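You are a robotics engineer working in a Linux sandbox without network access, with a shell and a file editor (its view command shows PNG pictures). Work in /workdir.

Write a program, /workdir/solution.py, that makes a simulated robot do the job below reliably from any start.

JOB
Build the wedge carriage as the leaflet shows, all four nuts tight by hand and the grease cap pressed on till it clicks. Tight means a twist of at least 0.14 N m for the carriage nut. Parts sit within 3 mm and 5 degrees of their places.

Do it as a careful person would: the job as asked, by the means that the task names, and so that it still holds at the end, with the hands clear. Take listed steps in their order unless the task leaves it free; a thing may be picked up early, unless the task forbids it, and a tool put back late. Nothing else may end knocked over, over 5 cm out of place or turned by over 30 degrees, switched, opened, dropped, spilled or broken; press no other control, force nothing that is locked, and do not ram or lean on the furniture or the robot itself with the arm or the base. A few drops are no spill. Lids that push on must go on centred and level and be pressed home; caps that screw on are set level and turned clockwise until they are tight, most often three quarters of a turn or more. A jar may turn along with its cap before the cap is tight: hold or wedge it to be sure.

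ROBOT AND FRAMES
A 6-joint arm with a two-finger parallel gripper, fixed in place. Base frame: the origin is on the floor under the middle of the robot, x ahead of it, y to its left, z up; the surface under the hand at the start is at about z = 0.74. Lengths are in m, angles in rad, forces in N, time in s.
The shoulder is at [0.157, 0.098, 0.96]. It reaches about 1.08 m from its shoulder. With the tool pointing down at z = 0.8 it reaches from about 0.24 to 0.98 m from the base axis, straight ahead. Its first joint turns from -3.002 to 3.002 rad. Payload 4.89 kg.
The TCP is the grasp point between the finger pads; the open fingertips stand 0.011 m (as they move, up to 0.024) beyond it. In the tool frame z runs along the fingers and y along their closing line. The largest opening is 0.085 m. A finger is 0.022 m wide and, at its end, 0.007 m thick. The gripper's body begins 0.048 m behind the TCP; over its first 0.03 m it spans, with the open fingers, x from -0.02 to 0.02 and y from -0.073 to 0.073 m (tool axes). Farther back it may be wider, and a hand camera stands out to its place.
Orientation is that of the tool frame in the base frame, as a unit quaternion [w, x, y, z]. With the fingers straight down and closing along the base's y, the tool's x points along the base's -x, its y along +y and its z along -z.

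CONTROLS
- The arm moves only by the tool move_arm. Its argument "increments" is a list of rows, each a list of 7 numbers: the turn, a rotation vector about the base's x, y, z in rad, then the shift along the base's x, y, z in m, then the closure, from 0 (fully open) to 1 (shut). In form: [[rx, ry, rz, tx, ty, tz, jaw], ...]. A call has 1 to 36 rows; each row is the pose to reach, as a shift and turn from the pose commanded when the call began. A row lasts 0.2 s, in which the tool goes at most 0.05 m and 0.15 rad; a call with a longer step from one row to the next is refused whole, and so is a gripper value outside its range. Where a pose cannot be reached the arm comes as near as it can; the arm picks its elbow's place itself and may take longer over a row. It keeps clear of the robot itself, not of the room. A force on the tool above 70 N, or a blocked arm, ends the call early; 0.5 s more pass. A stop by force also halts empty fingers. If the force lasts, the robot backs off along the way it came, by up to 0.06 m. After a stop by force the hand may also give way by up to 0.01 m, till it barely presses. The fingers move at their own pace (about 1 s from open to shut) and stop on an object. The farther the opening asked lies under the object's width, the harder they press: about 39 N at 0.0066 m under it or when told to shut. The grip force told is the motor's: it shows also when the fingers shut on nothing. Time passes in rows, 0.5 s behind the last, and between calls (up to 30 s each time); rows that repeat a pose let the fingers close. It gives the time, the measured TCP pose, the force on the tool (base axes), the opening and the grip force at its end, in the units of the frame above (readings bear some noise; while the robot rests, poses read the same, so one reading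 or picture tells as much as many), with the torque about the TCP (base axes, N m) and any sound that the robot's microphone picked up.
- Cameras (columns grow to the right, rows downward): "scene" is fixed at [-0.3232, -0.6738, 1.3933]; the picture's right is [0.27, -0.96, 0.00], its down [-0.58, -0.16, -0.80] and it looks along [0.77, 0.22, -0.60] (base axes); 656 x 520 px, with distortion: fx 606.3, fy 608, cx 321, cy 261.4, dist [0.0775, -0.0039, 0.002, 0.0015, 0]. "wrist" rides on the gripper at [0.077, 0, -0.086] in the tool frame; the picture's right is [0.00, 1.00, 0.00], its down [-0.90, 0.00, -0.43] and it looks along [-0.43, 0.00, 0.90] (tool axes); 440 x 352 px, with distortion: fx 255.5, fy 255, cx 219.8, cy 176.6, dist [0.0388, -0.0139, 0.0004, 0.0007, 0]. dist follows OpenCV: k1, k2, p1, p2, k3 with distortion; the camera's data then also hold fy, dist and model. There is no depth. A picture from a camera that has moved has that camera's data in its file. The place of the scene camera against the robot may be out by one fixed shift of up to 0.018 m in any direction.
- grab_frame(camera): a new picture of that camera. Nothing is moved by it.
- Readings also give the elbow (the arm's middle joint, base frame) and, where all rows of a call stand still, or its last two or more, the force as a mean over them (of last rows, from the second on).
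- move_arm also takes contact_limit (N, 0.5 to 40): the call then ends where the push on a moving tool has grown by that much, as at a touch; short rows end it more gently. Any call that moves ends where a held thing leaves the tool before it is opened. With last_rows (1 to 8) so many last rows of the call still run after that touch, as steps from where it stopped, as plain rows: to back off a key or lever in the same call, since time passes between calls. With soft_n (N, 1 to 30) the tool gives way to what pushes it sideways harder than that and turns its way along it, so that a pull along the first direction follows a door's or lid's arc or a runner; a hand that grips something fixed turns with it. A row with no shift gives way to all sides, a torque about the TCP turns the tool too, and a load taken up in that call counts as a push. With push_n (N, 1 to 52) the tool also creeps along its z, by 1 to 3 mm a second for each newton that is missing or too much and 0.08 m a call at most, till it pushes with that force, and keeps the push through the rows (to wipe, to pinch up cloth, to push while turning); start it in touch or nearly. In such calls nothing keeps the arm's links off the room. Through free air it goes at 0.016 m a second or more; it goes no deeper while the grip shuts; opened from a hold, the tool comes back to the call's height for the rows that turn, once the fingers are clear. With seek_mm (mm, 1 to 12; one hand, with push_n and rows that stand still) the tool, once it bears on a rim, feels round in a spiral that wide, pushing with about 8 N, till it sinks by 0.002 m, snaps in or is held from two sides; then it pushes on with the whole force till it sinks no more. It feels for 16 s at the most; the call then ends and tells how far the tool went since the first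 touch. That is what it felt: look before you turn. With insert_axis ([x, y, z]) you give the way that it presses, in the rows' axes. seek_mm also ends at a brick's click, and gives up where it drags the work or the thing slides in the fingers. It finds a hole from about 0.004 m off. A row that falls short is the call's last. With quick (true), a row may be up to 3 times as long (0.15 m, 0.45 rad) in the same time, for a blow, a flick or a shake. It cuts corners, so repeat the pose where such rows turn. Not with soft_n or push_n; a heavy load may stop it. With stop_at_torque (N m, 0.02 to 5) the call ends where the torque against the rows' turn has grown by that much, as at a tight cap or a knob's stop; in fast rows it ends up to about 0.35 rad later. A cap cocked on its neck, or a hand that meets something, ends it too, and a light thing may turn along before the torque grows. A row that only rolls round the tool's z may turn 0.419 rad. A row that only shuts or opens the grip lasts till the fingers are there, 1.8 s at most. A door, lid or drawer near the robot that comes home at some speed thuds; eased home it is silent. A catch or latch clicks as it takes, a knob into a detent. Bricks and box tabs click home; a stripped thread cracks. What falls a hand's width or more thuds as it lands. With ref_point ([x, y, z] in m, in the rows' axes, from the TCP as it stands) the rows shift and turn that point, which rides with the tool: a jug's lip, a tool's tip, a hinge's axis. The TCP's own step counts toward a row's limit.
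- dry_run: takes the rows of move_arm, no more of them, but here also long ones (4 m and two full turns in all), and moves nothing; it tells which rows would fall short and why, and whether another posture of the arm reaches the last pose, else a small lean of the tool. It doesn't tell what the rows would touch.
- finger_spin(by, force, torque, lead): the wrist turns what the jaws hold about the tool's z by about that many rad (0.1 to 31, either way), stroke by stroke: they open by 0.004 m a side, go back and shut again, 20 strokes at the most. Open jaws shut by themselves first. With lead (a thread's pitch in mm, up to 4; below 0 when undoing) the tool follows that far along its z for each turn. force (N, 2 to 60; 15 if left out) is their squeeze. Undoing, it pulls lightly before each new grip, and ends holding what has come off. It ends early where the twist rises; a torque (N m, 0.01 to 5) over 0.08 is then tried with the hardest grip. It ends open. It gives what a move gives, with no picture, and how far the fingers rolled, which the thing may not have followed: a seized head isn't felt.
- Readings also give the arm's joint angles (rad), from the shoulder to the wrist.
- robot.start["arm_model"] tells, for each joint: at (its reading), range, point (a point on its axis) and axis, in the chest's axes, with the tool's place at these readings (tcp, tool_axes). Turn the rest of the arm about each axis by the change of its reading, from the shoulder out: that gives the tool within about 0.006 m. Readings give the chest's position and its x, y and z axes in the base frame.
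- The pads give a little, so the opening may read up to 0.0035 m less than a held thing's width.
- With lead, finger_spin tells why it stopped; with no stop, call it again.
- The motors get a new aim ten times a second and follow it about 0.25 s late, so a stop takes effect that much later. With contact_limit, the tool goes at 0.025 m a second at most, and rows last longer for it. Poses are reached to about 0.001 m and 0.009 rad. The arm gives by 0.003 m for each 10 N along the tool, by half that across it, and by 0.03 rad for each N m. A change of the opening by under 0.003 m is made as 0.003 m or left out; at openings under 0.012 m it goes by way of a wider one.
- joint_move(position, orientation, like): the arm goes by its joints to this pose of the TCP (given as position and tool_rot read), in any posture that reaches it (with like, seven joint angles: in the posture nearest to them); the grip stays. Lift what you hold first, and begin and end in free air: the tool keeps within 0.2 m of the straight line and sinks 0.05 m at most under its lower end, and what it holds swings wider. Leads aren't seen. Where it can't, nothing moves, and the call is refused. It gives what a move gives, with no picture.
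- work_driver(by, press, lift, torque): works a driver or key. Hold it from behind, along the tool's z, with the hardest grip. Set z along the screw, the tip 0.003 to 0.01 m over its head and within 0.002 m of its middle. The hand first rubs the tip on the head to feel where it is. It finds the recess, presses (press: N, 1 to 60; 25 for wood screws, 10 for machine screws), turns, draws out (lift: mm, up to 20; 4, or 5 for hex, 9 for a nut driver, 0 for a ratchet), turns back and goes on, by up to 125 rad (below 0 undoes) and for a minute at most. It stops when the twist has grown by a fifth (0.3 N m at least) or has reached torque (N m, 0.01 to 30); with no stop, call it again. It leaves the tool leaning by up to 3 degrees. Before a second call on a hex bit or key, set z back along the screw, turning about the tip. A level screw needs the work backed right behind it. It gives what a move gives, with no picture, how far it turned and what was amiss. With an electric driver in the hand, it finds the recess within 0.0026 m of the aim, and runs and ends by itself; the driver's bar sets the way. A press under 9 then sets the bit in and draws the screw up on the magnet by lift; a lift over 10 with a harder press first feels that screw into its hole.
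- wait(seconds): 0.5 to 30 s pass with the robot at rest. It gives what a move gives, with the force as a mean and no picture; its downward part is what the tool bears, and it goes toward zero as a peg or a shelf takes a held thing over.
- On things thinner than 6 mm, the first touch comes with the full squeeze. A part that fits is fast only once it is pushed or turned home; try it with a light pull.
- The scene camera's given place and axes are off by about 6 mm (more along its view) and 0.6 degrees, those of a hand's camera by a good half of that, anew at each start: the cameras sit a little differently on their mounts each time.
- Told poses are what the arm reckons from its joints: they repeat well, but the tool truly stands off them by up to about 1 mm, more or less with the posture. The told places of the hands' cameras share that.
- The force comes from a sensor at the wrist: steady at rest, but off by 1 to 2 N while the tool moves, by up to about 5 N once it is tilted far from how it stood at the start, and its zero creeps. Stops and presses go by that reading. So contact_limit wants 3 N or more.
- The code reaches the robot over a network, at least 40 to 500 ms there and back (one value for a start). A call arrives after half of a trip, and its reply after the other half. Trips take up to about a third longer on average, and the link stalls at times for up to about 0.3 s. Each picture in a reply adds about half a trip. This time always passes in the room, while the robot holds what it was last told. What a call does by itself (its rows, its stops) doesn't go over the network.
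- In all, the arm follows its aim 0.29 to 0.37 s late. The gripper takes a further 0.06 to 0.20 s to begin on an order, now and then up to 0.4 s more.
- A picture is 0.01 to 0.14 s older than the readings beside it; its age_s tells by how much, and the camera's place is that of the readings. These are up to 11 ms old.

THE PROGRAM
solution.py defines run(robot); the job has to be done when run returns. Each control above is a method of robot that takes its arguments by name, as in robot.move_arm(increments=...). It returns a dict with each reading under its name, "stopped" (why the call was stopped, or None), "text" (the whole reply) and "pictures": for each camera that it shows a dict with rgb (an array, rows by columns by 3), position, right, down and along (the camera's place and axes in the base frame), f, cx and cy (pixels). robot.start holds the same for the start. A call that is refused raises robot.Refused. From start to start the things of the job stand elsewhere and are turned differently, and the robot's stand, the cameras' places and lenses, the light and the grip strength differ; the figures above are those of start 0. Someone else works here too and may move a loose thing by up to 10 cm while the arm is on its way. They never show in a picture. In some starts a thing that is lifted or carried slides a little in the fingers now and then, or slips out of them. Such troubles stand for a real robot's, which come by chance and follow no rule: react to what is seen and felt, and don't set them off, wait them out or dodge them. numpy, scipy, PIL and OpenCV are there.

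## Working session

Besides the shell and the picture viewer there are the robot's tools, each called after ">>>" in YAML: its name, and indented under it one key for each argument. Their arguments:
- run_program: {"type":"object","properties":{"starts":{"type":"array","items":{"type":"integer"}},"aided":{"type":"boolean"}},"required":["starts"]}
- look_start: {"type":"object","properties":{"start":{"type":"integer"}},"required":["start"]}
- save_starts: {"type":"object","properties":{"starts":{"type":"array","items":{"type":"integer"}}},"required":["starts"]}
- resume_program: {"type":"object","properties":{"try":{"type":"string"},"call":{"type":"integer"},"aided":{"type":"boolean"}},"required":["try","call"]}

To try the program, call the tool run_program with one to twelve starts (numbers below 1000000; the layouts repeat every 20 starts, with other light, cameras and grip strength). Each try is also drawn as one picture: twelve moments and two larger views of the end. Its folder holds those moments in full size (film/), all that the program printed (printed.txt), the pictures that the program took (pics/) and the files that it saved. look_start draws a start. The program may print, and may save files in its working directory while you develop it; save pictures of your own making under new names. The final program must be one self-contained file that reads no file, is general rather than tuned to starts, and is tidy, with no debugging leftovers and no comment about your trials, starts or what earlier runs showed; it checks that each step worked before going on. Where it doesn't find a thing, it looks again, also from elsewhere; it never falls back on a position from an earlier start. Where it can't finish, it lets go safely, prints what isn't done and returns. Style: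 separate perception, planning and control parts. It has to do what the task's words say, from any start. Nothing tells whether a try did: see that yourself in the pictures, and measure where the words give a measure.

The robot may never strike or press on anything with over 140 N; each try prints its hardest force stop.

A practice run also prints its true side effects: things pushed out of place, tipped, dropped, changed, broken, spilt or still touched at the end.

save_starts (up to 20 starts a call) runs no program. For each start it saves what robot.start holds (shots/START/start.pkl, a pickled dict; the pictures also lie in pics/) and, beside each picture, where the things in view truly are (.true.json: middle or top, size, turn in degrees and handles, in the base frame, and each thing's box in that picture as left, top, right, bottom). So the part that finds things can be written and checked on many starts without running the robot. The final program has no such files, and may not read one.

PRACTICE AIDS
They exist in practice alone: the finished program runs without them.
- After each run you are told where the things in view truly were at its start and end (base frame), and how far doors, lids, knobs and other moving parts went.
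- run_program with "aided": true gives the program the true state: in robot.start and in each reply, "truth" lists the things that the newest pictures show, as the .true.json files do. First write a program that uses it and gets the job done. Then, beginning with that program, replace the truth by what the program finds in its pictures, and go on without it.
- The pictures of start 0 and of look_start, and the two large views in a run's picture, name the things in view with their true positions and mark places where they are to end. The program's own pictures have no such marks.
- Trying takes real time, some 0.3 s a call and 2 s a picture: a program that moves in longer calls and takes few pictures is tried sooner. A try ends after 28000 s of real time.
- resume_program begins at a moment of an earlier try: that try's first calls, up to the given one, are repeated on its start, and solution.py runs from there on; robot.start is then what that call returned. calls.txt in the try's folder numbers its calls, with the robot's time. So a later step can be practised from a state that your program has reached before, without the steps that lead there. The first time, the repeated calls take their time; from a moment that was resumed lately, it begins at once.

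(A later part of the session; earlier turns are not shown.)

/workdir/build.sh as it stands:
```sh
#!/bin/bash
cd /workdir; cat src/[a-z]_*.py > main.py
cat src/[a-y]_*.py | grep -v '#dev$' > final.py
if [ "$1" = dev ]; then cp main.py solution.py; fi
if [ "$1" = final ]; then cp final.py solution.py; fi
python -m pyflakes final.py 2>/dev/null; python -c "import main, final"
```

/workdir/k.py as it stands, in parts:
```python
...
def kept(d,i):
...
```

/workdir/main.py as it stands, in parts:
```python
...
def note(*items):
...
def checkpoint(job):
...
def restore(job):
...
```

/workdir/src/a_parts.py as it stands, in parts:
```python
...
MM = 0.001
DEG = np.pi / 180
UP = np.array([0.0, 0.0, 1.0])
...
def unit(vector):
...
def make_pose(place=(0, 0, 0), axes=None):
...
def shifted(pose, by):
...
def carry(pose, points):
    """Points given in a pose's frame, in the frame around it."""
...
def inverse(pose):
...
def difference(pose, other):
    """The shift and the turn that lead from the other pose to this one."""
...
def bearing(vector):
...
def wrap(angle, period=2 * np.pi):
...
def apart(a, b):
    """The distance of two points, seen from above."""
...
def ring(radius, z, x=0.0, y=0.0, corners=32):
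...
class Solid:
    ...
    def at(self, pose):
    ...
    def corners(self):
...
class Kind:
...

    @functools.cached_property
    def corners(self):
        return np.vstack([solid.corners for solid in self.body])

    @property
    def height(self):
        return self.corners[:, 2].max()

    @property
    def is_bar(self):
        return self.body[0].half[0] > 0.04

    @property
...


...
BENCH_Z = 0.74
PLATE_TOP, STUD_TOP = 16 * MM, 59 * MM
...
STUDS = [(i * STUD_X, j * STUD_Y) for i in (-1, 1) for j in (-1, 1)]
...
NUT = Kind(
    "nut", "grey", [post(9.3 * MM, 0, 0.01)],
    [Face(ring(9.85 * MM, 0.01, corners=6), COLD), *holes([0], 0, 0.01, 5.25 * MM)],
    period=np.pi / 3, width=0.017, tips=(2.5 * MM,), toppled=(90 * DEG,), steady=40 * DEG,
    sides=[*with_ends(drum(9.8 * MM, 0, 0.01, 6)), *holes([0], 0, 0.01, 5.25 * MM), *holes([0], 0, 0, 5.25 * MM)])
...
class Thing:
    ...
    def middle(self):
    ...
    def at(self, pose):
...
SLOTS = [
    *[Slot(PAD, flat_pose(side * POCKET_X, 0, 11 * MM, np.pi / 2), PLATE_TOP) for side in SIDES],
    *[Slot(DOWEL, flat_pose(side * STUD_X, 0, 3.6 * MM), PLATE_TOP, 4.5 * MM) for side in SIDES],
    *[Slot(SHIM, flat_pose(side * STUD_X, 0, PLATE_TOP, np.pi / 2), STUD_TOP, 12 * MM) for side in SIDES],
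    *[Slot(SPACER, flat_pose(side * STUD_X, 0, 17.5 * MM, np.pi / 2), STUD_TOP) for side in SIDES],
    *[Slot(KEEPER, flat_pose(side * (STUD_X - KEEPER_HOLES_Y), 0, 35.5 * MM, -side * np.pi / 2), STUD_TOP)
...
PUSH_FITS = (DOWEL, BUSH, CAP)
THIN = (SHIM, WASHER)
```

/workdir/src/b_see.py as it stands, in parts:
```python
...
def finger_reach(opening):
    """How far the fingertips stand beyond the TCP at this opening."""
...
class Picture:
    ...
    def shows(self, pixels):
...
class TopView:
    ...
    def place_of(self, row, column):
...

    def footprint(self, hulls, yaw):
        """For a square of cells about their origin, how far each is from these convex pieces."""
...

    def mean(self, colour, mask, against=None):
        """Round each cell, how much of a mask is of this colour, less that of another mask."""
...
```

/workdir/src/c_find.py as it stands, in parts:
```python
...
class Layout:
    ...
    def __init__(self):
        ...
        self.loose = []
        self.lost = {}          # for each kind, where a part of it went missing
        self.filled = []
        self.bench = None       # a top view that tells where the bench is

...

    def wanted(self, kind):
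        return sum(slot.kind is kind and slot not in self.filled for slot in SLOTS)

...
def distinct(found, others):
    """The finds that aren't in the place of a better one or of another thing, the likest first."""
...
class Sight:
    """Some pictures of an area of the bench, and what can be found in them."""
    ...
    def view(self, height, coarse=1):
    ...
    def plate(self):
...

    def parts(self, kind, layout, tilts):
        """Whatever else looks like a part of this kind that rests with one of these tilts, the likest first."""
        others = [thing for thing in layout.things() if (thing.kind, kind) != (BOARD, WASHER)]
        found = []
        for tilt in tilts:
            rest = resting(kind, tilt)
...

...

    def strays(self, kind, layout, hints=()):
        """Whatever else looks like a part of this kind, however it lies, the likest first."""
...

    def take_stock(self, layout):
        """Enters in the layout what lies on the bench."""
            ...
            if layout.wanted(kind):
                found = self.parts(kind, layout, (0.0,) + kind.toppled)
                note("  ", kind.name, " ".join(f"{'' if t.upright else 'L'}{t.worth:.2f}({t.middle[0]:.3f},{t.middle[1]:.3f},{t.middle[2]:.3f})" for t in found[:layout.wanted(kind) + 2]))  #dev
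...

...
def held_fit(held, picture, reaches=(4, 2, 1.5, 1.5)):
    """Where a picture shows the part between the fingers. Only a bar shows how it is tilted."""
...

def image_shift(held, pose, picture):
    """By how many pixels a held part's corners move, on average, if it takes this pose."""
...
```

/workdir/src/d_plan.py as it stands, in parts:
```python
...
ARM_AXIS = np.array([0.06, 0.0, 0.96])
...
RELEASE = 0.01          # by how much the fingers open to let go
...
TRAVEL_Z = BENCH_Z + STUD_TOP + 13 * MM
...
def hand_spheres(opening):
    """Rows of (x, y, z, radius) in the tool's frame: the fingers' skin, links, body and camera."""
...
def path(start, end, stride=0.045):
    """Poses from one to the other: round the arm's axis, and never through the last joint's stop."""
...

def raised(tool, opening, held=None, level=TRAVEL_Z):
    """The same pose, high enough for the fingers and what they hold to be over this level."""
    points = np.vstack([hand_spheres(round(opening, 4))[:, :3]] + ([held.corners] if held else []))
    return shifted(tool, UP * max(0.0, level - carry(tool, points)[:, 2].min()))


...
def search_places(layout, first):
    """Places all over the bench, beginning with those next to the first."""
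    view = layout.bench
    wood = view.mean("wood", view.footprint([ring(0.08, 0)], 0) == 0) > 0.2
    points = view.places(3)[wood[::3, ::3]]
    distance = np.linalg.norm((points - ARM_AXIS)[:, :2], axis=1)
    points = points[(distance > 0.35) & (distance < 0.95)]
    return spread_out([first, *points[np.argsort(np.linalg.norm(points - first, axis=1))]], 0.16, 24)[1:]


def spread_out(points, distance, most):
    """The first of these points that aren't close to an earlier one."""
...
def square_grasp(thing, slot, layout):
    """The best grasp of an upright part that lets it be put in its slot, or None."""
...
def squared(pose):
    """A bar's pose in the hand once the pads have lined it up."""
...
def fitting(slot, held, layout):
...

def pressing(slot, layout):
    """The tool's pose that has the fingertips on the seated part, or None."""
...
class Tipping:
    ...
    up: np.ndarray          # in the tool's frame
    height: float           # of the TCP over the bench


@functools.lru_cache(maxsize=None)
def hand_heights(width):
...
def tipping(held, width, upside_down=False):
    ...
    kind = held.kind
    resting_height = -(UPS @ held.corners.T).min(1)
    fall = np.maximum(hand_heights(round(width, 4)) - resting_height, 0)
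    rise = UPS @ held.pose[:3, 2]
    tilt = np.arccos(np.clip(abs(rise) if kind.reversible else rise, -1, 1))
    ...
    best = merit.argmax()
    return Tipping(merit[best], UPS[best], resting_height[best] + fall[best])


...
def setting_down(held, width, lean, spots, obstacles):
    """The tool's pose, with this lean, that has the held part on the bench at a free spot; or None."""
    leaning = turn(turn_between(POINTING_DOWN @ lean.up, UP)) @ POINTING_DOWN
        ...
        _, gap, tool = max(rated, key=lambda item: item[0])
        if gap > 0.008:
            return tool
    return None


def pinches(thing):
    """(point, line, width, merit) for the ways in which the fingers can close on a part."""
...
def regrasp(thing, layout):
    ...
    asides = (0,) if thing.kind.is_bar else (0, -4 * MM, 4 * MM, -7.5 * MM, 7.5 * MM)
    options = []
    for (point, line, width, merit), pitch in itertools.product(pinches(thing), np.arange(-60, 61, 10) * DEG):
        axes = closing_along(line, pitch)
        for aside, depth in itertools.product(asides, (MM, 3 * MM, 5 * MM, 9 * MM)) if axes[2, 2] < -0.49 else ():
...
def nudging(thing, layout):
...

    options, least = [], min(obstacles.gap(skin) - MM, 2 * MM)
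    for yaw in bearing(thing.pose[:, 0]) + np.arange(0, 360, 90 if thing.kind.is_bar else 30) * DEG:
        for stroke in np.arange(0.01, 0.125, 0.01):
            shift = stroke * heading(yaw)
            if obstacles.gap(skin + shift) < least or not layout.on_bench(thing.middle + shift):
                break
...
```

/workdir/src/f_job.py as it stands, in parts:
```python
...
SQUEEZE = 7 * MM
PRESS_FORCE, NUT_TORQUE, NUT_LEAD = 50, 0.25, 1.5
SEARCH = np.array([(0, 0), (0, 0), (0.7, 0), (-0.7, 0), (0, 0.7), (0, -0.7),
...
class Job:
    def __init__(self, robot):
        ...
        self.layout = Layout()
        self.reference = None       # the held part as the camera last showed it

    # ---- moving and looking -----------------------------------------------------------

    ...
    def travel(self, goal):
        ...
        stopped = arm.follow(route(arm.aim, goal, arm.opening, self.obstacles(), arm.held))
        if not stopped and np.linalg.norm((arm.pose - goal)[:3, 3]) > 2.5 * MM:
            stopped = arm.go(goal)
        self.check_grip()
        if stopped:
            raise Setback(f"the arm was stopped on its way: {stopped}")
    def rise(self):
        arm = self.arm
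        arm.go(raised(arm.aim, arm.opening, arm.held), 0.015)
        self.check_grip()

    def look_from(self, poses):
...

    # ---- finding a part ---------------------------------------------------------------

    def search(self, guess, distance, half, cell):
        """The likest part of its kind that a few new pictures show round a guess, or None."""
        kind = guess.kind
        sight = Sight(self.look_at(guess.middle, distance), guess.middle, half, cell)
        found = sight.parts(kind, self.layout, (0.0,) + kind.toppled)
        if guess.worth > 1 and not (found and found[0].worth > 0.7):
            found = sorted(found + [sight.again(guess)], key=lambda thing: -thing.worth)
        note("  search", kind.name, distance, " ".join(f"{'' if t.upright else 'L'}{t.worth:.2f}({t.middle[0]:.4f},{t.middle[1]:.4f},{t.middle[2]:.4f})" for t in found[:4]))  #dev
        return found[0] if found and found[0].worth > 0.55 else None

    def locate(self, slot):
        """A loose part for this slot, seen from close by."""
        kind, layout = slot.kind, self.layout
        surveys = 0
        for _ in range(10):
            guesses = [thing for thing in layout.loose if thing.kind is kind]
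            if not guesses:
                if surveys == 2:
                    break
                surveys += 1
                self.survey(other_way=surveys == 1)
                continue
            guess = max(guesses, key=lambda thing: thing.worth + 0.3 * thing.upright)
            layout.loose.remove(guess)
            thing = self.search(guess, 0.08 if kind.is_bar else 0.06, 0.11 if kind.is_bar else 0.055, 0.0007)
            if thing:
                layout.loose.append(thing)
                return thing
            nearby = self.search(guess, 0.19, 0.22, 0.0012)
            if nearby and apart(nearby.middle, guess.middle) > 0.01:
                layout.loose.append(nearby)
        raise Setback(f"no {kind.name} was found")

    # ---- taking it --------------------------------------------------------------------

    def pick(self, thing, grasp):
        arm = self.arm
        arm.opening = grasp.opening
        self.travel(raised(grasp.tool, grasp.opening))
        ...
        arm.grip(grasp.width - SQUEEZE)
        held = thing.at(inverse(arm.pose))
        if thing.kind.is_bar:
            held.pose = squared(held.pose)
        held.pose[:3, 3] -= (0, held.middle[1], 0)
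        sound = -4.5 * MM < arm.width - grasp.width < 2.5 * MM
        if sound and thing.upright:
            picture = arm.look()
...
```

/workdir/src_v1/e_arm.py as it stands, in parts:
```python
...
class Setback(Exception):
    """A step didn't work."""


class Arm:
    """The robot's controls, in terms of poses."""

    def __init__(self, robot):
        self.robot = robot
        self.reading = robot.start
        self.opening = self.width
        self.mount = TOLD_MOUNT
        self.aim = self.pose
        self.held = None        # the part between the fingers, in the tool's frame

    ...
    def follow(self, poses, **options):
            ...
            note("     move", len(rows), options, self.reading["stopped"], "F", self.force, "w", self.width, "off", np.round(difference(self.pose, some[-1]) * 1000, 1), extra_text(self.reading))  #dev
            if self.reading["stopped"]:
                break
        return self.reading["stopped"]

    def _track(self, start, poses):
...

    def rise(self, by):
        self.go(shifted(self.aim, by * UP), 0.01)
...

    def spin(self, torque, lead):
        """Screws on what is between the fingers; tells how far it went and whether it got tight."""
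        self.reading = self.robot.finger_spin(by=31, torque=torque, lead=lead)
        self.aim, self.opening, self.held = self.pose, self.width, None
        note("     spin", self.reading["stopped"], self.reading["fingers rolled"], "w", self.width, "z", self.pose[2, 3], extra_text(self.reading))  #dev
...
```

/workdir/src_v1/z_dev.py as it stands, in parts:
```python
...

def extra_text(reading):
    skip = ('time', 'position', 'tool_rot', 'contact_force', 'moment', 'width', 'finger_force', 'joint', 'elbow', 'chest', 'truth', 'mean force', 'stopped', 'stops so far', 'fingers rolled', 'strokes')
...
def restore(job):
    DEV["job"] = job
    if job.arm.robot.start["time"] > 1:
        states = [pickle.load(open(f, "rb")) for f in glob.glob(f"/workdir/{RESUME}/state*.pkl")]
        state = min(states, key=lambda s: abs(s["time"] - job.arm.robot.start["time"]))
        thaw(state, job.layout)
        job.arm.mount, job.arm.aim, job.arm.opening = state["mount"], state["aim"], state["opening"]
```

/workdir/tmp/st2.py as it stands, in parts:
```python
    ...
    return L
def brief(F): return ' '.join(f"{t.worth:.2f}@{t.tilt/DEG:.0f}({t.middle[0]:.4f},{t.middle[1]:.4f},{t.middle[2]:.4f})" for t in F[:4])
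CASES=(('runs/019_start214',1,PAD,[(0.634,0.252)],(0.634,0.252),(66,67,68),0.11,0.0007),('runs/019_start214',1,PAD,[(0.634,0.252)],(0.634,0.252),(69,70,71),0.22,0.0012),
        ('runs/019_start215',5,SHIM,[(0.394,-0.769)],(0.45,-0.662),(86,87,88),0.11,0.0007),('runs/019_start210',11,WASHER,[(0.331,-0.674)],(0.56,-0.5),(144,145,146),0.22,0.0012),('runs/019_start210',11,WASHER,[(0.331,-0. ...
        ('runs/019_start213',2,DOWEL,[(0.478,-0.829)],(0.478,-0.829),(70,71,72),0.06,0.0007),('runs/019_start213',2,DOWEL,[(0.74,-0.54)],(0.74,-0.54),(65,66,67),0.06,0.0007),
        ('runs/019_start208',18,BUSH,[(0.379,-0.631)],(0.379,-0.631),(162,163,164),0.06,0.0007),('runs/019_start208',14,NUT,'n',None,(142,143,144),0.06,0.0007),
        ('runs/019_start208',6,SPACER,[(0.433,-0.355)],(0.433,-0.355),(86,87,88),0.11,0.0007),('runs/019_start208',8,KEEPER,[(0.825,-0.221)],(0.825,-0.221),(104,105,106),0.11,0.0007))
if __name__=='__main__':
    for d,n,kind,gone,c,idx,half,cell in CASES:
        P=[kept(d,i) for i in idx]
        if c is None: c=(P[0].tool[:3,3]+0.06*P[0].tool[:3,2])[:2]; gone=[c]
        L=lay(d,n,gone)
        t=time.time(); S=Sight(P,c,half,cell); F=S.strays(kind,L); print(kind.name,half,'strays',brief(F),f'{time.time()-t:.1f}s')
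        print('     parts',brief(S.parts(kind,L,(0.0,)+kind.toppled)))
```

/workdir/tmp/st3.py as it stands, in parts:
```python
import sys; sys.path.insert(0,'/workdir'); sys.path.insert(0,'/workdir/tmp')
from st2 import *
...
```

```bash
cd /workdir && python - <<'EOF'
e = open('src/e_arm.py').read()
e = e.replace('''    """A step didn't work."""

''', '''    """A step didn't work."""


class Slip(Setback):
    def __init__(self, part):
        super().__init__(f"the {part.kind.name} has slipped out of the fingers")
        self.part = part


class Missing(Setback):
    """A part isn't anywhere to be seen."""

''')
e = e.replace('''            if self.reading["stopped"]:
                break
        return self.reading["stopped"]
''', '''            self._check_grip()
            if self.reading["stopped"]:
                break
        return self.reading["stopped"]

    def _check_grip(self):
        """The opening tells whether the part is still there, unless it is too thin for that."""
        gone = self.width < self.opening + 1.5 * MM if self.opening else "left the tool" in self.reading["text"]
        if self.held and gone:
            part, self.held = self.held.at(self.pose), None
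            raise Slip(part)
''')
e = e.replace('''    def rise(self, by):''', '''    def is_at(self, pose):
        return np.linalg.norm((self.pose - pose)[:3, 3]) < 2.5 * MM

    def rise(self, by):''')
e = e.replace('''    def spin(self, torque, lead):
        """Screws on what is between the fingers; tells how far it went and whether it got tight."""
        self.reading = self.robot.finger_spin(by=31, torque=torque, lead=lead)
''', '''    def spin(self, way, torque, lead):
        """Screws what is between the fingers on (1) or off (-1); tells whether it got tight."""
        self.reading = self.robot.finger_spin(by=31 * way, torque=torque, lead=lead * way)
''')
open('src/e_arm.py','w').write(e)

b = open('src/b_see.py').read()
b = b.replace('''    def footprint(self, hulls, yaw):''', '''    @functools.cached_property
    def outline(self):
        """That of the bench, as far as it shows."""
        labels, _ = ndimage.label(ndimage.binary_opening(self.maps["wood"] > 0.5, iterations=3))
        cells = np.argwhere(labels == np.bincount(labels[labels > 0]).argmax())
        return cv2.convexHull(np.float32(self.place_of(*cells.T)[:, :2]))

    def inland(self, place):
        """How far a place lies within the bench's edges."""
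        return cv2.pointPolygonTest(self.outline, tuple(place[:2].tolist()), True)

    def footprint(self, hulls, yaw):''')
open('src/b_see.py','w').write(b)

d = open('src/d_plan.py').read()
d = d.replace('''    view = layout.bench
    wood = view.mean("wood", view.footprint([ring(0.08, 0)], 0) == 0) > 0.2
    points = view.places(3)[wood[::3, ::3]]
    distance = np.linalg.norm((points - ARM_AXIS)[:, :2], axis=1)
    points = points[(distance > 0.35) & (distance < 0.95)]
    return spread_out([first, *points[np.argsort(np.linalg.norm(points - first, axis=1))]], 0.16, 24)[1:]
''', '''    points = [point for point in layout.bench.places(8).reshape(-1, 3)
              if layout.bench.inland(point) > 0.03 and 0.35 < apart(point, ARM_AXIS) < 0.95]
    return spread_out([first, *sorted(points, key=lambda point: apart(point, first))], 0.16, 24)
''')
d = d.replace('''"""Places all over the bench, beginning with those next to the first."""''', '''"""Places all over the bench, ever farther from the first."""''')
d = d.replace("or not layout.on_bench(thing.middle + shift):", "or layout.bench.inland(thing.middle + shift) < inland:")
d = d.replace('''    options, least = [], min(obstacles.gap(skin) - MM, 2 * MM)
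''', '''    options = []
    least, inland = min(obstacles.gap(skin) - MM, 2 * MM), min(layout.bench.inland(thing.middle), 0.05)
''')
d = d.replace('''    height: float           # of the TCP over the bench
''', '''    height: float           # of the TCP over the bench
    slack: float            # by how much lower the hand could go
''')
d = d.replace('''    resting_height = -(UPS @ held.corners.T).min(1)
    fall = np.maximum(hand_heights(round(width, 4)) - resting_height, 0)
''', '''    touching, least = -(UPS @ held.corners.T).min(1), hand_heights(round(width, 4))
    fall = np.maximum(least - touching, 0)
''')
d = d.replace('''    return Tipping(merit[best], UPS[best], resting_height[best] + fall[best])
''', '''    return Tipping(merit[best], UPS[best], (touching + fall)[best], np.clip(touching - least, 0, 4 * MM)[best])
''')
d = d.replace('''        if gap > 0.008:
            return tool
    return None


def pinches''', '''        if gap > 0.008:
            return shifted(tool, -lean.slack * UP)
    return None


def pinches''')
d = d.replace('''"""The tool's pose, with this lean, that has the held part on the bench at a free spot; or None."""''',
 '''"""The pose toward which the tool sinks, with this lean, to leave the held part at a free spot; or None."""''')
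d = d.replace('''def pressing(slot, layout):''', '''def lies_in(thing, slot, layout):
    """Whether a part is in its slot, so that it needs a press at the most."""
    seat = layout.plate.pose @ slot.pose
    skew = wrap(bearing(thing.pose[:, 0]) - bearing(seat[:, 0]), np.pi) * slot.kind.is_bar
    proud = thing.pose[2, 3] - seat[2, 3] - slot.short * (slot.kind in PUSH_FITS)
    return thing.upright and apart(thing.pose[:, 3], seat[:, 3]) < 2.5 * MM and abs(skew) < 3 * DEG and proud < 2 * MM


def on_stud(thing, layout):
    return thing.middle[2] < layout.plate.pose[2, 3] + STUD_TOP + thing.kind.height / 2 and any(
        apart(thing.middle, carry(layout.plate.pose, (*stud, 0))) < 3 * MM for stud in STUDS)


def pressing(slot, layout):''')
open('src/d_plan.py','w').write(d)

c = open('src/c_find.py').read()
c = c.replace('''    def wanted(self, kind):''', '''    def known(self, kind):
        """The loose parts of a kind, the likest and handiest first."""
        return sorted((thing for thing in self.loose if thing.kind is kind),
                      key=lambda thing: -thing.worth - 0.3 * thing.upright)

    def wanted(self, kind):''')
c = c.replace('''    def parts(self, kind, layout, tilts):
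        """Whatever else looks like a part of this kind that rests with one of these tilts, the likest first."""''',
'''    def parts(self, kind, layout):
        """Whatever else looks like a part of this kind that rests on the bench or the board, the likest first."""''')
c = c.replace("for tilt in tilts:", "for tilt in (0.0, *kind.toppled):")
c = c.replace("found = self.parts(kind, layout, (0.0,) + kind.toppled)", "found = self.parts(kind, layout)")
c = c.replace('''    def take_stock(self, layout):''', '''    def find(self, kind, layout, hints):
        """Parts that rest as usual; unless one of them is beyond doubt, also those that lie anyhow."""
        found = self.parts(kind, layout)
        if found and found[0].worth > 0.8:
            return found
        for stray in self.strays(kind, layout, hints):
            twins = [thing for thing in found if np.linalg.norm(thing.middle - stray.middle) < 1.5 * MM
                     and abs(thing.tilt - stray.tilt) < (2 if kind.is_bar else 12) * DEG]
            if twins:
                twins[0].worth = max(twins[0].worth, stray.worth)
            else:
                found.append(stray)
        return distinct(found, [])

    def take_stock(self, layout):''')
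c = c.replace("def strays(self, kind, layout, hints=()):", "def strays(self, kind, layout, hints):")
c = c.replace('''def image_shift(''', '''def slid_fit(held, picture):
    """The same for a part that may have slid far."""
    near = held_fit(held, picture)
    if near.match > 0.75:
        return near
    if held.kind.is_bar:
        far = [held_fit(held, picture, (20, 12, 6, 3, 1.5, 1.5))]
    else:
        far = [held_fit(held.at(make_pose((by * MM, 0, 0))), picture) for by in (-6, -3, 3, 6)]
    best = max(far, key=lambda fit: fit.match)
    return best if best.match > max(near.match + 0.1, 0.6) else near


def image_shift(''')
open('src/c_find.py','w').write(c)

f = open('src/f_job.py').read()
head = f[:f.index('    # ---- finding a part -----')]
head = head.replace('''        self.reference = None       # the held part as the camera last showed it
''', '''        self.reference = None       # the held part as the camera last showed it
        self.tried = []             # the places from which a part was to be taken for the slot in work
''')
head = head.replace('''        if not stopped and np.linalg.norm((arm.pose - goal)[:3, 3]) > 2.5 * MM:
            stopped = arm.go(goal)
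        self.check_grip()
''', '''        if not stopped and not arm.is_at(goal):
            stopped = arm.go(goal)
''')
head = head.replace('''        arm.go(raised(arm.aim, arm.opening, arm.held), 0.015)
        self.check_grip()
''', '''        arm.go(raised(arm.aim, arm.opening, arm.held), 0.015)
''')
head = head.replace("PRESS_FORCE, NUT_TORQUE", "SURE = 2.0              # the worth of a part that the robot has put somewhere itself\nPRESS_FORCE, NUT_TORQUE")
tail = '''    # ---- finding a part ---------------------------------------------------------------

    def search(self, slot, place, guess=None):
        """Parts for a slot that new pictures show: close round a guess, or else widely round a place."""
        kind, seat = slot.kind, self.layout.plate.pose @ slot.pose
        distance, half, cell = (0.19, 0.22, 0.0012) if not guess else \\
            (0.08, 0.11, 0.0007) if kind.is_bar else (0.06, 0.055, 0.0007)
        hints = [guess] if guess else []
        if apart(place, seat[:, 3]) < half / 2:
            hints += [Thing(kind, shifted(seat, height * UP)) for height in (0, slot.short)]
        found = Sight(self.look_at(place, distance), place, half, cell).find(kind, self.layout, hints)
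        note("  search", kind.name, distance, brief(found), truth_of(kind, place, half))  #dev
        return [thing for thing in found[:3] if thing.worth > (0.55 if guess else 0.4)]

    def guesses(self, slot):
        """Whatever may be a loose part for this slot: what is known, then what more looking turns up."""
        kind, layout = slot.kind, self.layout
        places = search_places(layout, layout.lost.get(kind, layout.plate.middle))
        if kind in layout.lost and len(layout.known(kind)) < layout.wanted(kind):
            for place in places[:6]:
                yield from self.search(slot, place)
        for surveys in range(3):
            if surveys:
                self.survey(other_way=surveys == 1)
            for guess in layout.known(kind):
                layout.loose.remove(guess)
                layout.lost[kind] = guess.middle
                yield guess
                yield from self.search(slot, guess.middle)
        for place in places:
            yield from self.search(slot, place)

    def locate(self, slot):
        """A loose part for this slot, seen from close by. A find that led nowhere is trusted less each time."""
        for guess in self.guesses(slot):
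            for thing in self.search(slot, guess.middle, guess):
                if thing.worth - 0.04 * self.tries_at(thing) > 0.55:
                    self.layout.loose.append(thing)
                    self.tried.append(thing.middle)
                    return thing
        self.tried = []
        raise Missing(f"no {slot.kind.name} was found")

    def tries_at(self, thing):
        return sum(apart(thing.middle, place) < 5 * MM for place in self.tried)

    # ---- taking it --------------------------------------------------------------------

    def close_on(self, thing, grasp):
        """Puts the fingers round a part and shuts them; gives the part in the tool's frame."""
        arm = self.arm
        clear = grasp.before(thing.corners[:, 2].max() + 8 * MM - lowest(grasp.tool, grasp.opening))
        arm.opening = grasp.opening
        self.travel(raised(clear, grasp.opening))
        arm.grip(grasp.opening)
        if not arm.feel(clear, 6, 5 * MM):
            arm.feel(grasp.before(-3 * MM), 4) if grasp.skims else arm.feel(grasp.tool, 6, 3 * MM)
        note("  reached", np.round(difference(arm.pose, grasp.tool) * 1000, 1), arm.force, "skims", grasp.skims, "opening", grasp.opening)  #dev
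        if not arm.is_at(grasp.tool):
            raise Setback(f"the fingers met something beside the {thing.kind.name}")
        arm.grip(max(grasp.width - SQUEEZE, 0.0))
        held = thing.at(inverse(arm.pose))
        held.pose[1, 3] -= carry(inverse(grasp.tool), grasp.point)[1] + (inverse(arm.pose) @ grasp.tool)[1, 3]
        return held

    def pick(self, thing, grasp, square=False):
        arm = self.arm
        held = self.close_on(thing, grasp)
        sound = -4.5 * MM < arm.width - grasp.width < 2.5 * MM
        note("  closed", arm.width, "of", grasp.width)  #dev
        if sound and square:
            held.pose = squared(held.pose) if thing.kind.is_bar else held.pose
            held.pose[1, 3] -= held.middle[1]
            picture = arm.look()
            self.reference = held_fit(held, picture)
            shift = image_shift(held, self.reference.pose, picture)
            sound = self.reference.match > 0.4 and shift < 5
            note("  picked", thing.kind.name, "w", arm.width, "at", np.round(thing.at(inverse(arm.pose)).middle * 1000, 2), "fit", np.round(difference(self.reference.pose, held.pose) * 1000, 1), round(self.reference.match, 2), self.reference.points, "shift", round(shift, 1))  #dev
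        if not sound:
            arm.grip(grasp.opening)
            raise Setback(f"the {thing.kind.name} isn't between the fingers as it should be")
        self.layout.loose.remove(thing)
        arm.held = held
        self.rise()

    def check_slide(self, picture):
        """Whether the held part still sits as it did. A bar's new pose is taken over."""
        held, before = self.arm.held, Thing(self.arm.held.kind, self.reference.pose)
        fit = slid_fit(before, picture)
        shift = image_shift(before, fit.pose, picture)
        note("   slide", np.round(difference(fit.pose, before.pose) * 1000, 1), round(fit.match, 2), "shift", round(shift, 1))  #dev
        if fit.match < 0.45 if held.kind.is_bar else fit.match > 0.6 and shift > 3:
            raise Setback(f"the {held.kind.name} has shifted in the fingers")
        if shift < 1.5 or not held.kind.is_bar:
            return True
        held.pose, self.reference = fit.pose @ inverse(before.pose) @ held.pose, fit
        return False

    def let_go(self):
        arm = self.arm
        arm.held = None
        arm.grip(arm.width + RELEASE)
        arm.go(shifted(arm.aim, -0.02 * arm.aim[:3, 2]), 0.01)
        self.rise()

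    def set_down(self, landing):
        arm = self.arm
        self.travel(raised(landing, arm.opening, arm.held))
        if not arm.feel(shifted(landing, 12 * MM * UP), 5, 5 * MM):
            arm.feel(landing)
        note("  set down", np.round(difference(arm.pose, landing) * 1000, 1), arm.force, brief([arm.held.at(arm.pose)]))  #dev
        self.layout.loose.append(Thing(arm.held.kind, arm.pose @ arm.held.pose, SURE))
        self.let_go()

    def nudge(self, thing, opening, start, end):
        arm, stroke = self.arm, (end - start)[:3, 3]
        arm.opening = opening
        self.travel(raised(start, opening))
        arm.grip(opening)
        arm.feel(start, 6, 4 * MM)
        if not arm.is_at(start):
            raise Setback(f"the fingers met something behind the {thing.kind.name}")
        arm.follow([shifted(arm.aim, share * stroke) for share in np.linspace(0, 1, 25)], contact_limit=12)
        thing.pose, thing.worth = shifted(thing.pose, (arm.aim - start)[:3, 3]), SURE
        arm.go(shifted(arm.aim, -4 * MM * unit(stroke)))
        self.rise()

    def put_right(self, thing):
        """Leaves a part that can't be taken squarely in a better place or attitude."""
        plan = regrasp(thing, self.layout)
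        push = None if plan and self.tries_at(thing) < 3 else nudging(thing, self.layout)
        note("  rearrange", thing.kind.name, plan and describe(thing, *plan), push and ("push", push[0], push[1][2, 2], (push[2] - push[1])[:3, 3]))  #dev
        if push:
            self.nudge(thing, *push)
        elif plan:
            self.pick(thing, plan[0])
            self.set_down(plan[1])
        else:
            thing.worth = 0.0
            raise Setback(f"the {thing.kind.name} can't be taken where it lies")

    def fetch(self, slot):
        """Takes a part for this slot squarely; tells False if there is one in the slot already."""
        for _ in range(6):
            thing = self.locate(slot)
            if slot.kind is not NUT and lies_in(thing, slot, self.layout):
                self.layout.loose.remove(thing)
                return False
            grasp = square_grasp(thing, slot, self.layout)
            if grasp and slot.kind is NUT and on_stud(thing, self.layout):
                self.unscrew(thing, grasp)
            elif grasp and (self.tries_at(thing) < 3 or not nudging(thing, self.layout)):
                self.pick(thing, grasp, square=True)
                return True
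            else:
                self.put_right(thing)
        raise Setback(f"the {slot.kind.name} couldn't be put right")

    # ---- putting it in ----------------------------------------------------------------

    def over_seat(self, slot):
        """How far the held part is over its seat."""
        return (self.arm.pose @ self.arm.held.pose - self.layout.plate.pose @ slot.pose)[2, 3]

    def line_up(self, slot, offset):
        """Brings the held part just over its mouth, and gives the tool's pose for its seat."""
        arm = self.arm
        for _ in range(4):
            seat = fitting(slot, arm.held, self.layout)
            if seat is None:
                break
            seat = shifted(seat, self.layout.plate.pose[:3, :2] @ offset)
            over = shifted(seat, (slot.mouth - slot.seat + 5 * MM) * UP)
            if np.linalg.norm(difference(over, arm.aim)[[0, 1, 3, 4, 5]] * (1, 1, 0.1, 0.1, 0.1)) > 6 * MM:
                self.travel(raised(over, arm.opening, arm.held))
            touched = arm.feel(over, 5, 5 * MM)
            picture = arm.look()
            if self.check_slide(picture) and self.check_plate(picture) and not touched:
                return seat
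            arm.rise(6 * MM)
        raise Setback(f"the {slot.kind.name} couldn't be lined up")

    def insert(self, slot):
        arm, kind = self.arm, slot.kind
        inside = slot.mouth - slot.seat - 3 * MM
        last = slot.short - (0 if kind in THIN else 2 * MM)
        for count, offset in enumerate(SEARCH if kind.is_bar else np.zeros((3, 2))):
            seat = self.line_up(slot, offset)
            goal = shifted(seat, last * UP)
            touched = arm.feel(shifted(seat, max(inside - MM, last) * UP), 4)
            note("   entering", np.round(offset * 1000, 1), touched, round(self.over_seat(slot) * 1000, 1), "inside", inside * 1000, arm.force)  #dev
            if kind is NUT and touched:
                return
            if touched and not kind.is_bar and self.over_seat(slot) > inside:
                arm.push(12, seek_mm=2 + count)
                note("   sought", round(self.over_seat(slot) * 1000, 1), np.round(difference(arm.pose, seat) * 1000, 1))  #dev
                goal[:2, 3] = arm.aim[:2, 3]
            if self.over_seat(slot) < inside and (not kind.is_bar or self.check_slide(arm.look())):
                for force in (6, 10):
                    if self.over_seat(slot) > slot.short + MM:
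                        arm.feel(goal, force, 3 * MM)
                note("   down", round(self.over_seat(slot) * 1000, 1), arm.force)  #dev
                if self.over_seat(slot) < max(slot.short + 3 * MM, inside - 0.01):
                    return
            arm.rise(inside + 0.011 - self.over_seat(slot))
        raise Setback(f"the {kind.name} didn't go in")

    def screw_on(self):
        arm = self.arm
        self.layout.lost[NUT] = arm.held.at(arm.pose).middle
        if not any(arm.spin(1, NUT_TORQUE, NUT_LEAD) for _ in range(5)):
            raise Setback("the nut didn't get tight")
        if arm.width < NUT.width + 5 * MM:
            raise Setback("the nut came off its stud")

    def unscrew(self, nut, grasp):
        """Takes a nut off its stud and leaves it on the bench."""
        arm = self.arm
        held = self.close_on(nut, grasp)
        for _ in range(4):
            arm.spin(-1, 3 * NUT_TORQUE, NUT_LEAD)
            if arm.width < NUT.width + 3 * MM:
                break
        else:
            raise Setback("the nut didn't come off")
        self.layout.loose.remove(nut)
        arm.grip(NUT.width - SQUEEZE)
        arm.held = held
        self.free_hand()

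    def proud(self, slot):
        """How far the part under the fingertips stands over its seat."""
        top = self.layout.plate.pose[2, 3] + slot.seat + slot.kind.height
        return self.arm.pose[2, 3] - finger_reach(self.arm.width) - top

    def seat(self, slot):
        """Feels whether the part is home, and presses a push fit there."""
        arm, kind = self.arm, slot.kind
        tool = pressing(slot, self.layout)
        if tool is None:
            raise Setback(f"the fingers can't get at the {kind.name}")
        arm.opening = kind.straddle
        self.travel(raised(tool, kind.straddle))
        arm.grip(kind.straddle)
        near = shifted(tool, (slot.short * (kind in PUSH_FITS) + 5 * MM) * UP)
        touched = arm.feel(near, 5, 5 * MM) or arm.feel(shifted(tool, -5 * MM * UP))
        note("   touch", touched, round(self.proud(slot) * 1000, 2), arm.force)  #dev
        if touched and kind in PUSH_FITS and self.proud(slot) < slot.mouth - slot.seat - 2 * MM:
            for force in (PRESS_FORCE, PRESS_FORCE + 2):
                arm.push(force)
                note("   pressed", round(self.proud(slot) * 1000, 2), arm.force)  #dev
                if self.proud(slot) < 0.8 * MM:
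                    break
        if not touched or abs(self.proud(slot)) > 1.2 * MM:
            raise Setback(f"the {kind.name} isn't home")

    def fill(self, slot):
        layout = self.layout
        if self.fetch(slot):
            self.insert(slot)
            if slot.kind is NUT:
                self.screw_on()
            self.let_go()
        layout.lost[slot.kind] = carry(layout.plate.pose, slot.pose[:3, 3])
        self.seat(slot)
        layout.filled.append(slot)
        self.tried = []

    # ---- the whole of it --------------------------------------------------------------

    def free_hand(self):
        """Leaves the hand empty and up; what it holds goes on the bench."""
        arm = self.arm
        self.rise()
        if arm.held:
            spots = free_spots(self.layout, arm.held, arm.pose[:3, 3])
            landing = setting_down(arm.held, arm.width, tipping(arm.held, arm.width), spots, self.obstacles())
            if landing is None:
                raise Setback(f"there is no free place for the {arm.held.kind.name}")
            self.set_down(landing)

    def persist(self, step, *arguments, tries=12):
        """Tries a step again and again, each time with the hand free; tells whether it worked."""
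        while tries > 0:
            try:
                self.free_hand()
                step(*arguments)
                return True
            except (Setback, self.arm.robot.Refused) as setback:
                print(setback)
                note("SETBACK", setback)  #dev
                tries -= 6 if isinstance(setback, Missing) else 1
                if isinstance(setback, Slip):
                    self.layout.lost[setback.part.kind] = setback.part.middle
        return False

    def prepare(self):
        self.find_plate()
        self.find_leaflet()
        self.calibrate()
        self.gauge()
        self.survey()

    def retire(self):
        self.arm.go(raised(self.arm.aim, self.arm.opening, level=TRAVEL_Z + 0.06))

    def build(self):
        """Fills the slots in the leaflet's order, as far as it can."""
        if self.layout.bench or self.persist(self.prepare, tries=3):
            for slot in SLOTS[len(self.layout.filled):]:
                checkpoint(self)  #dev
                if not self.persist(self.fill, slot):
                    break


def run(robot):
    job = Job(robot)
    restore(job)  #dev
    try:
        job.build()
    finally:
        job.persist(job.retire, tries=3)
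    left = [slot.kind.name for slot in SLOTS if slot not in job.layout.filled]
    print("Not done: " + ", ".join(left) if left else "The wedge carriage is built.")
'''
open('src/f_job.py','w').write(head + tail)

d = open('src/d_plan.py').read()
d = d.replace('''def raised(tool, opening, held=None, level=TRAVEL_Z):
    """The same pose, high enough for the fingers and what they hold to be over this level."""
    points = np.vstack([hand_spheres(round(opening, 4))[:, :3]] + ([held.corners] if held else []))
    return shifted(tool, UP * max(0.0, level - carry(tool, points)[:, 2].min()))
''', '''def lowest(tool, opening, held=None):
    """The height down to which the fingers and what they hold reach."""
    points = np.vstack([hand_spheres(round(opening, 4))[:, :3]] + ([held.corners] if held else []))
    return carry(tool, points)[:, 2].min()


def raised(tool, opening, held=None, level=TRAVEL_Z):
    """The same pose, high enough for the fingers and what they hold to be over this level."""
    return shifted(tool, UP * max(0.0, level - lowest(tool, opening, held)))
''')
open('src/d_plan.py','w').write(d)
f = open('src/f_job.py').read()
f = f.replace('''        held = thing.at(inverse(arm.pose))
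        held.pose[1, 3] -= carry(inverse(grasp.tool), grasp.point)[1] + (inverse(arm.pose) @ grasp.tool)[1, 3]
        return held
''', '''        held = thing.at(inverse(arm.pose))
        if thing.kind.is_bar and abs(held.pose[1, 1]) > 0.9:
            held.pose = squared(held.pose)
        held.pose[1, 3] -= held.middle[1]
        return held
''')
f = f.replace('''            held.pose = squared(held.pose) if thing.kind.is_bar else held.pose
            held.pose[1, 3] -= held.middle[1]
''', '')
open('src/f_job.py','w').write(f)
EOF
```

```text
(no output)
```

```bash
cd /workdir && python - <<'EOF'
f = open('src/f_job.py').read()
f = f.replace('''        self.tried = []             # the places''', '''        self.trail = None           # where the part in work was, if the robot has lost track of it
        self.tried = []             # the places''')
f = f.replace('''        places = search_places(layout, layout.lost.get(kind, layout.plate.middle))
        if kind in layout.lost and len(layout.known(kind)) < layout.wanted(kind):
            for place in places[:6]:
                yield from self.search(slot, place)
''', '''        if self.trail is not None:
            for place in search_places(layout, self.trail)[:6]:
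                yield from self.search(slot, place)
''')
f = f.replace('''                layout.lost[kind] = guess.middle
''', '')
f = f.replace('''        for place in places:
            yield from self.search(slot, place)
''', '''        for place in search_places(layout, layout.plate.middle):
            yield from self.search(slot, place)
''')
f = f.replace('''                    self.tried.append(thing.middle)
''', '''                    self.trail, self.tried = None, self.tried + [thing.middle]
''')
f = f.replace("self.layout.lost[NUT] = arm.held.at(arm.pose).middle", "self.trail = arm.held.at(arm.pose).middle")
f = f.replace("layout.lost[slot.kind] = carry(layout.plate.pose, slot.pose[:3, 3])", "self.trail = carry(layout.plate.pose, slot.pose[:3, 3])")
f = f.replace('''        layout.filled.append(slot)
        self.tried = []
''', '''        layout.filled.append(slot)
        self.trail, self.tried = None, []
''')
f = f.replace("self.layout.lost[setback.part.kind] = setback.part.middle", "self.trail = setback.part.middle")
f = f.replace('''        kind, seat = slot.kind, self.layout.plate.pose @ slot.pose
        distance, half''', '''        kind, seat = slot.kind, self.layout.plate.pose @ slot.pose
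        place = place if guess else np.r_[place[:2], BENCH_Z]
        distance, half''')
open('src/f_job.py','w').write(f)
c = open('src/c_find.py').read()
c = c.replace('''        self.lost = {}          # for each kind, where a part of it went missing
''', '')
open('src/c_find.py','w').write(c)
z = open('src/z_dev.py').read()
z = z.replace('''def extra_text(reading):''', '''def brief(F):
    return ' '.join(f"{t.worth:.2f}@{t.tilt/DEG:.0f}({t.middle[0]:.4f},{t.middle[1]:.4f},{t.middle[2]:.4f})" for t in F[:4])


def truth_of(kind, place, half):
    seen = {}
    for truth in DEV.get("truths", [])[-3:]:
        for t in truth or []:
            at = t.get("middle") or t.get("top")
            if kind.name in t["name"] and apart(at, place) < 1.3 * half:
                seen[tuple(np.round(at, 3))] = f"({at[0]:.4f},{at[1]:.4f},{at[2]:.4f})h{t['size'][2] * 1000:.0f}"
    return "TRUE " + " ".join(seen.values()) if DEV.get("truths") else ""


def describe(thing, grasp, landing):
    held = thing.at(inverse(grasp.tool))
    return (f"w{grasp.width * 1000:.0f} open{grasp.opening * 1000:.0f} lean{np.arccos(-grasp.tool[2, 2]) / DEG:.0f} roll{np.arcsin(grasp.tool[2, 1]) / DEG:.0f} mid{np.round(held.middle * 1000)} "
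            f"-> lean{np.arccos(-landing[2, 2]) / DEG:.0f} roll{np.arcsin(landing[2, 1]) / DEG:.0f} tilt{held.at(landing).tilt / DEG:.0f} low{(held.at(landing).corners[:, 2].min() - BENCH_Z) * 1000:.1f} at{np.round(landing[:2, 3], 3)}")


def extra_text(reading):''')
z = z.replace('''    DEV["job"] = job
''', '''    DEV["job"] = job
    robot = job.arm.robot
    if "truth" in robot.start:
        class Spy:
            def __getattr__(self, name):
                return getattr(robot, name)

            def grab_frame(self, **kw):
                reply = robot.grab_frame(**kw)
                DEV.setdefault("truths", []).append(reply.get("truth"))
                pickle.dump(reply.get("truth"), open(f"truth{DEV['pics']}.pkl", "wb")) if False else None
                return reply
        job.arm.robot = Spy()
''')
z = z.replace('''                pickle.dump(reply.get("truth"), open(f"truth{DEV['pics']}.pkl", "wb")) if False else None
''', '')
open('src/z_dev.py','w').write(z)
EOF
./build.sh; python -c "
import json,glob
f=sorted(glob.glob('shots/*/pics/*wrist*.true.json'))[0]; print(f); print(json.dumps(json.load(open(f)))[:900])"; ls runs/006_start0 runs/010_start0| head -40; grep -l truth runs/0*/printed.txt | head
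```

```text
shots/0/pics/000_wrist.true.json
{"time_s": 0.0, "things": [{"name": "carriage plate", "centre": [0.486, -0.4, 0.769], "size": [0.25, 0.2, 0.059], "yaw": -134.0, "tilt": 0, "foot_top_z": [0.74, 0.799], "box": [-6, -3, 225, 191]}, {"name": "wear pad", "centre": [0.686, -0.463, 0.746], "size": [0.03, 0.11, 0.013], "yaw": -77.0, "tilt": 0, "foot_top_z": [0.74, 0.753], "box": [65, 198, 103, 244]}, {"name": "dowel pin", "centre": [0.456, -0.226, 0.754], "size": [0.01, 0.01, 0.028], "yaw": -49.0, "tilt": 0, "foot_top_z": [0.74, 0.768], "box": [232, 81, 241, 91]}, {"name": "brass shim", "centre": [0.32, -0.695, 0.763], "size": [0.026, 0.14, 0.002], "yaw": -45.0, "tilt": 0, "foot_top_z": [0.762, 0.763]}, {"name": "spacer bar", "centre": [0.65, -0.301, 0.749], "size": [0.026, 0.14, 0.018], "yaw": -136.0, "tilt": 0, "foot_top_z": [0.74, 0.758], "box": [152, 177, 224, 243]}, {"name": "keeper bar", "centre": [0.652, -0.187, 0.745],
runs/006_start0:
calls.txt
film
film.png
log.pkl
pics
printed.txt
solution.py

runs/010_start0:
calls.txt
film
film.png
log.pkl
pics
printed.txt
solution.py
runs/002_start0/printed.txt
```

```bash
cd /workdir && cat > tmp/p1.py <<'EOF'
import sys; sys.path.insert(0,'/workdir'); sys.path.insert(0,'/workdir/tmp')
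from st2 import *
for ci in (0,2,3,5,7):
    d,n,kind,gone,c,idx,half,cell=CASES[ci]
    P=[kept(d,i) for i in idx]; L=lay(d,n,gone)
    t=time.time(); F=Sight(P,c,half,cell).find(kind,L,[]); print(kind.name,brief(F),f'{time.time()-t:.1f}s')
    th=F[0]; L.loose.append(th)
    t=time.time(); g=square_grasp(th,SLOTS[n],L); print('  square',g and (g.tool[2,2],g.skims,g.opening),f'{time.time()-t:.1f}s')
    t=time.time(); p=regrasp(th,L); print('  regrasp',p and describe(th,*p),f'{time.time()-t:.1f}s')
    t=time.time(); p=nudging(th,L); print('  nudge',p and (p[0],p[1][2,2],(p[2]-p[1])[:3,3]),f'{time.time()-t:.1f}s')
    t=time.time(); p=search_places(L,th.middle); print('  places',len(p),f'{time.time()-t:.1f}s')
EOF
python tmp/p1.py; cat off.py | head -30
```

```text
wear pad 0.94@90(0.6352,0.2513,0.7550) 0.17@0(0.6953,0.2454,0.7462) 3.2s
  square None 0.0s
  regrasp w12 open27 lean0 roll-0 mid[ 0.  0. 26.] -> lean50 roll-50 tilt40 low-1.3 at[0.651 0.278] 0.1s
  nudge None 0.0s
  places 24 0.0s
brass shim 0.89@1(0.4498,-0.6623,0.7558) 0.54@0(0.4498,-0.6621,0.7628) 0.37@64(0.4594,-0.6620,0.7688) 0.29@81(0.4680,-0.6651,0.7435) 9.7s
  square (np.float64(-0.9998382859408484), False, 0.04) 0.0s
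  regrasp w26 open40 lean1 roll-1 mid[-20.   0.  19.] -> lean5 roll0 tilt6 low-3.1 at[ 0.74 -0.41] 0.2s
  nudge (0.05, np.float64(-1.0), array([ 0.0246, -0.0263,  0.    ])) 0.0s
  places 19 0.0s
washer 0.80@89(0.5022,-0.5739,0.7512) 0.52@55(0.4043,-0.3764,0.7523) 0.47@58(0.4380,-0.3650,0.7496) 0.40@79(0.4361,-0.3768,0.7818) 3.9s
  square None 0.0s
  regrasp w25 open39 lean40 roll-0 mid[-4.  0. 19.] -> lean10 roll0 tilt39 low-1.1 at[ 0.51  -0.572] 0.6s
  nudge None 0.0s
  places 16 0.0s
dowel pin 0.64@90(0.4775,-0.8285,0.7450) 0.38@90(0.4968,-0.8244,0.7450) 0.37@90(0.4939,-0.8389,0.7450) 0.35@0(0.4779,-0.8138,0.7540) 4.9s
  square None 0.0s
  regrasp w10 open18 lean50 roll0 mid[-7. -0. 23.] -> lean40 roll0 tilt0 low-0.5 at[ 0.3   -0.761] 1.7s
  nudge (0.0, np.float64(-0.9659258262890682), array([0.093, 0.085, 0.   ])) 0.0s
  places 18 0.0s
flanged bush 0.74@75(0.3793,-0.6308,0.7565) 3.6s
  square None 0.0s
  regrasp w36 open50 lean20 roll-0 mid[-2.  0. 18.] -> lean55 roll0 tilt0 low-0.8 at[ 0.351 -0.539] 0.9s
  nudge (0.0, np.float64(-1.0), array([0.0121, 0.0105, 0.    ])) 0.2s
  places 19 0.0s
import glob,pickle,json,time
from main import *
from dev import tile
np.set_printoptions(precision=4,suppress=True,linewidth=200)
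NOM=make_pose((0.077,0,-0.0855),np.array([[0,1,0],[-0.9026,0,-0.4304],[-0.4304,0,0.9026]]).T)
NOM[:3,:3]=Rotation.from_matrix(NOM[:3,:3]).as_matrix()
def toolof(w,d):
    Rc=Rotation.from_matrix(np.c_[w['right'],w['down'],w['along']]).as_matrix()
    return make_pose(d['position'],Rc@NOM[:3,:3].T)
def pics(L,tag,mount=NOM): return [Picture(w,toolof(w,d),mount,d['width']) for t,w,d,*_ in L if t==tag]
def survey(s): return pickle.load(open(glob.glob(f'runs/00[45]_start{s}/log.pkl')[0],'rb'))
def truth(s): return json.load(open(f'shots/{s%20}/pics/000_scene.true.json'))['things']
def show(p,items=(),s=2,dim=True):
    im=np.clip(p.rgb[:,:,::-1],0,255).astype(np.uint8).copy()
    if dim: im[p.free==0]=im[p.free==0]//2+np.array([60,0,60],np.uint8)
    im=cv2.resize(im,None,fx=s,fy=s,interpolation=cv2.INTER_CUBIC)
    for faces,pose in items:
        for u in outline_points(faces,pose,p)[1]: cv2.circle(im,tuple(np.round((u+0.5)*s-0.5).astype(int).tolist()),1 if s>2 else 0,(0,255,0),-1)
    return im
def loaded(s):
    L=survey(s); T=truth(s)
    pl=[t for t in T if t['name']=='carriage plate'][0]
    plate=flat_pose(*pl['centre'][:2],0.74,pl['yaw']*DEG)@flat_pose(0,-0.025,0)
    P=pics(L,'plate')+pics(L,'survey')
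    m,plate,q=fit_mount(plate,P); return P,plate,T
```

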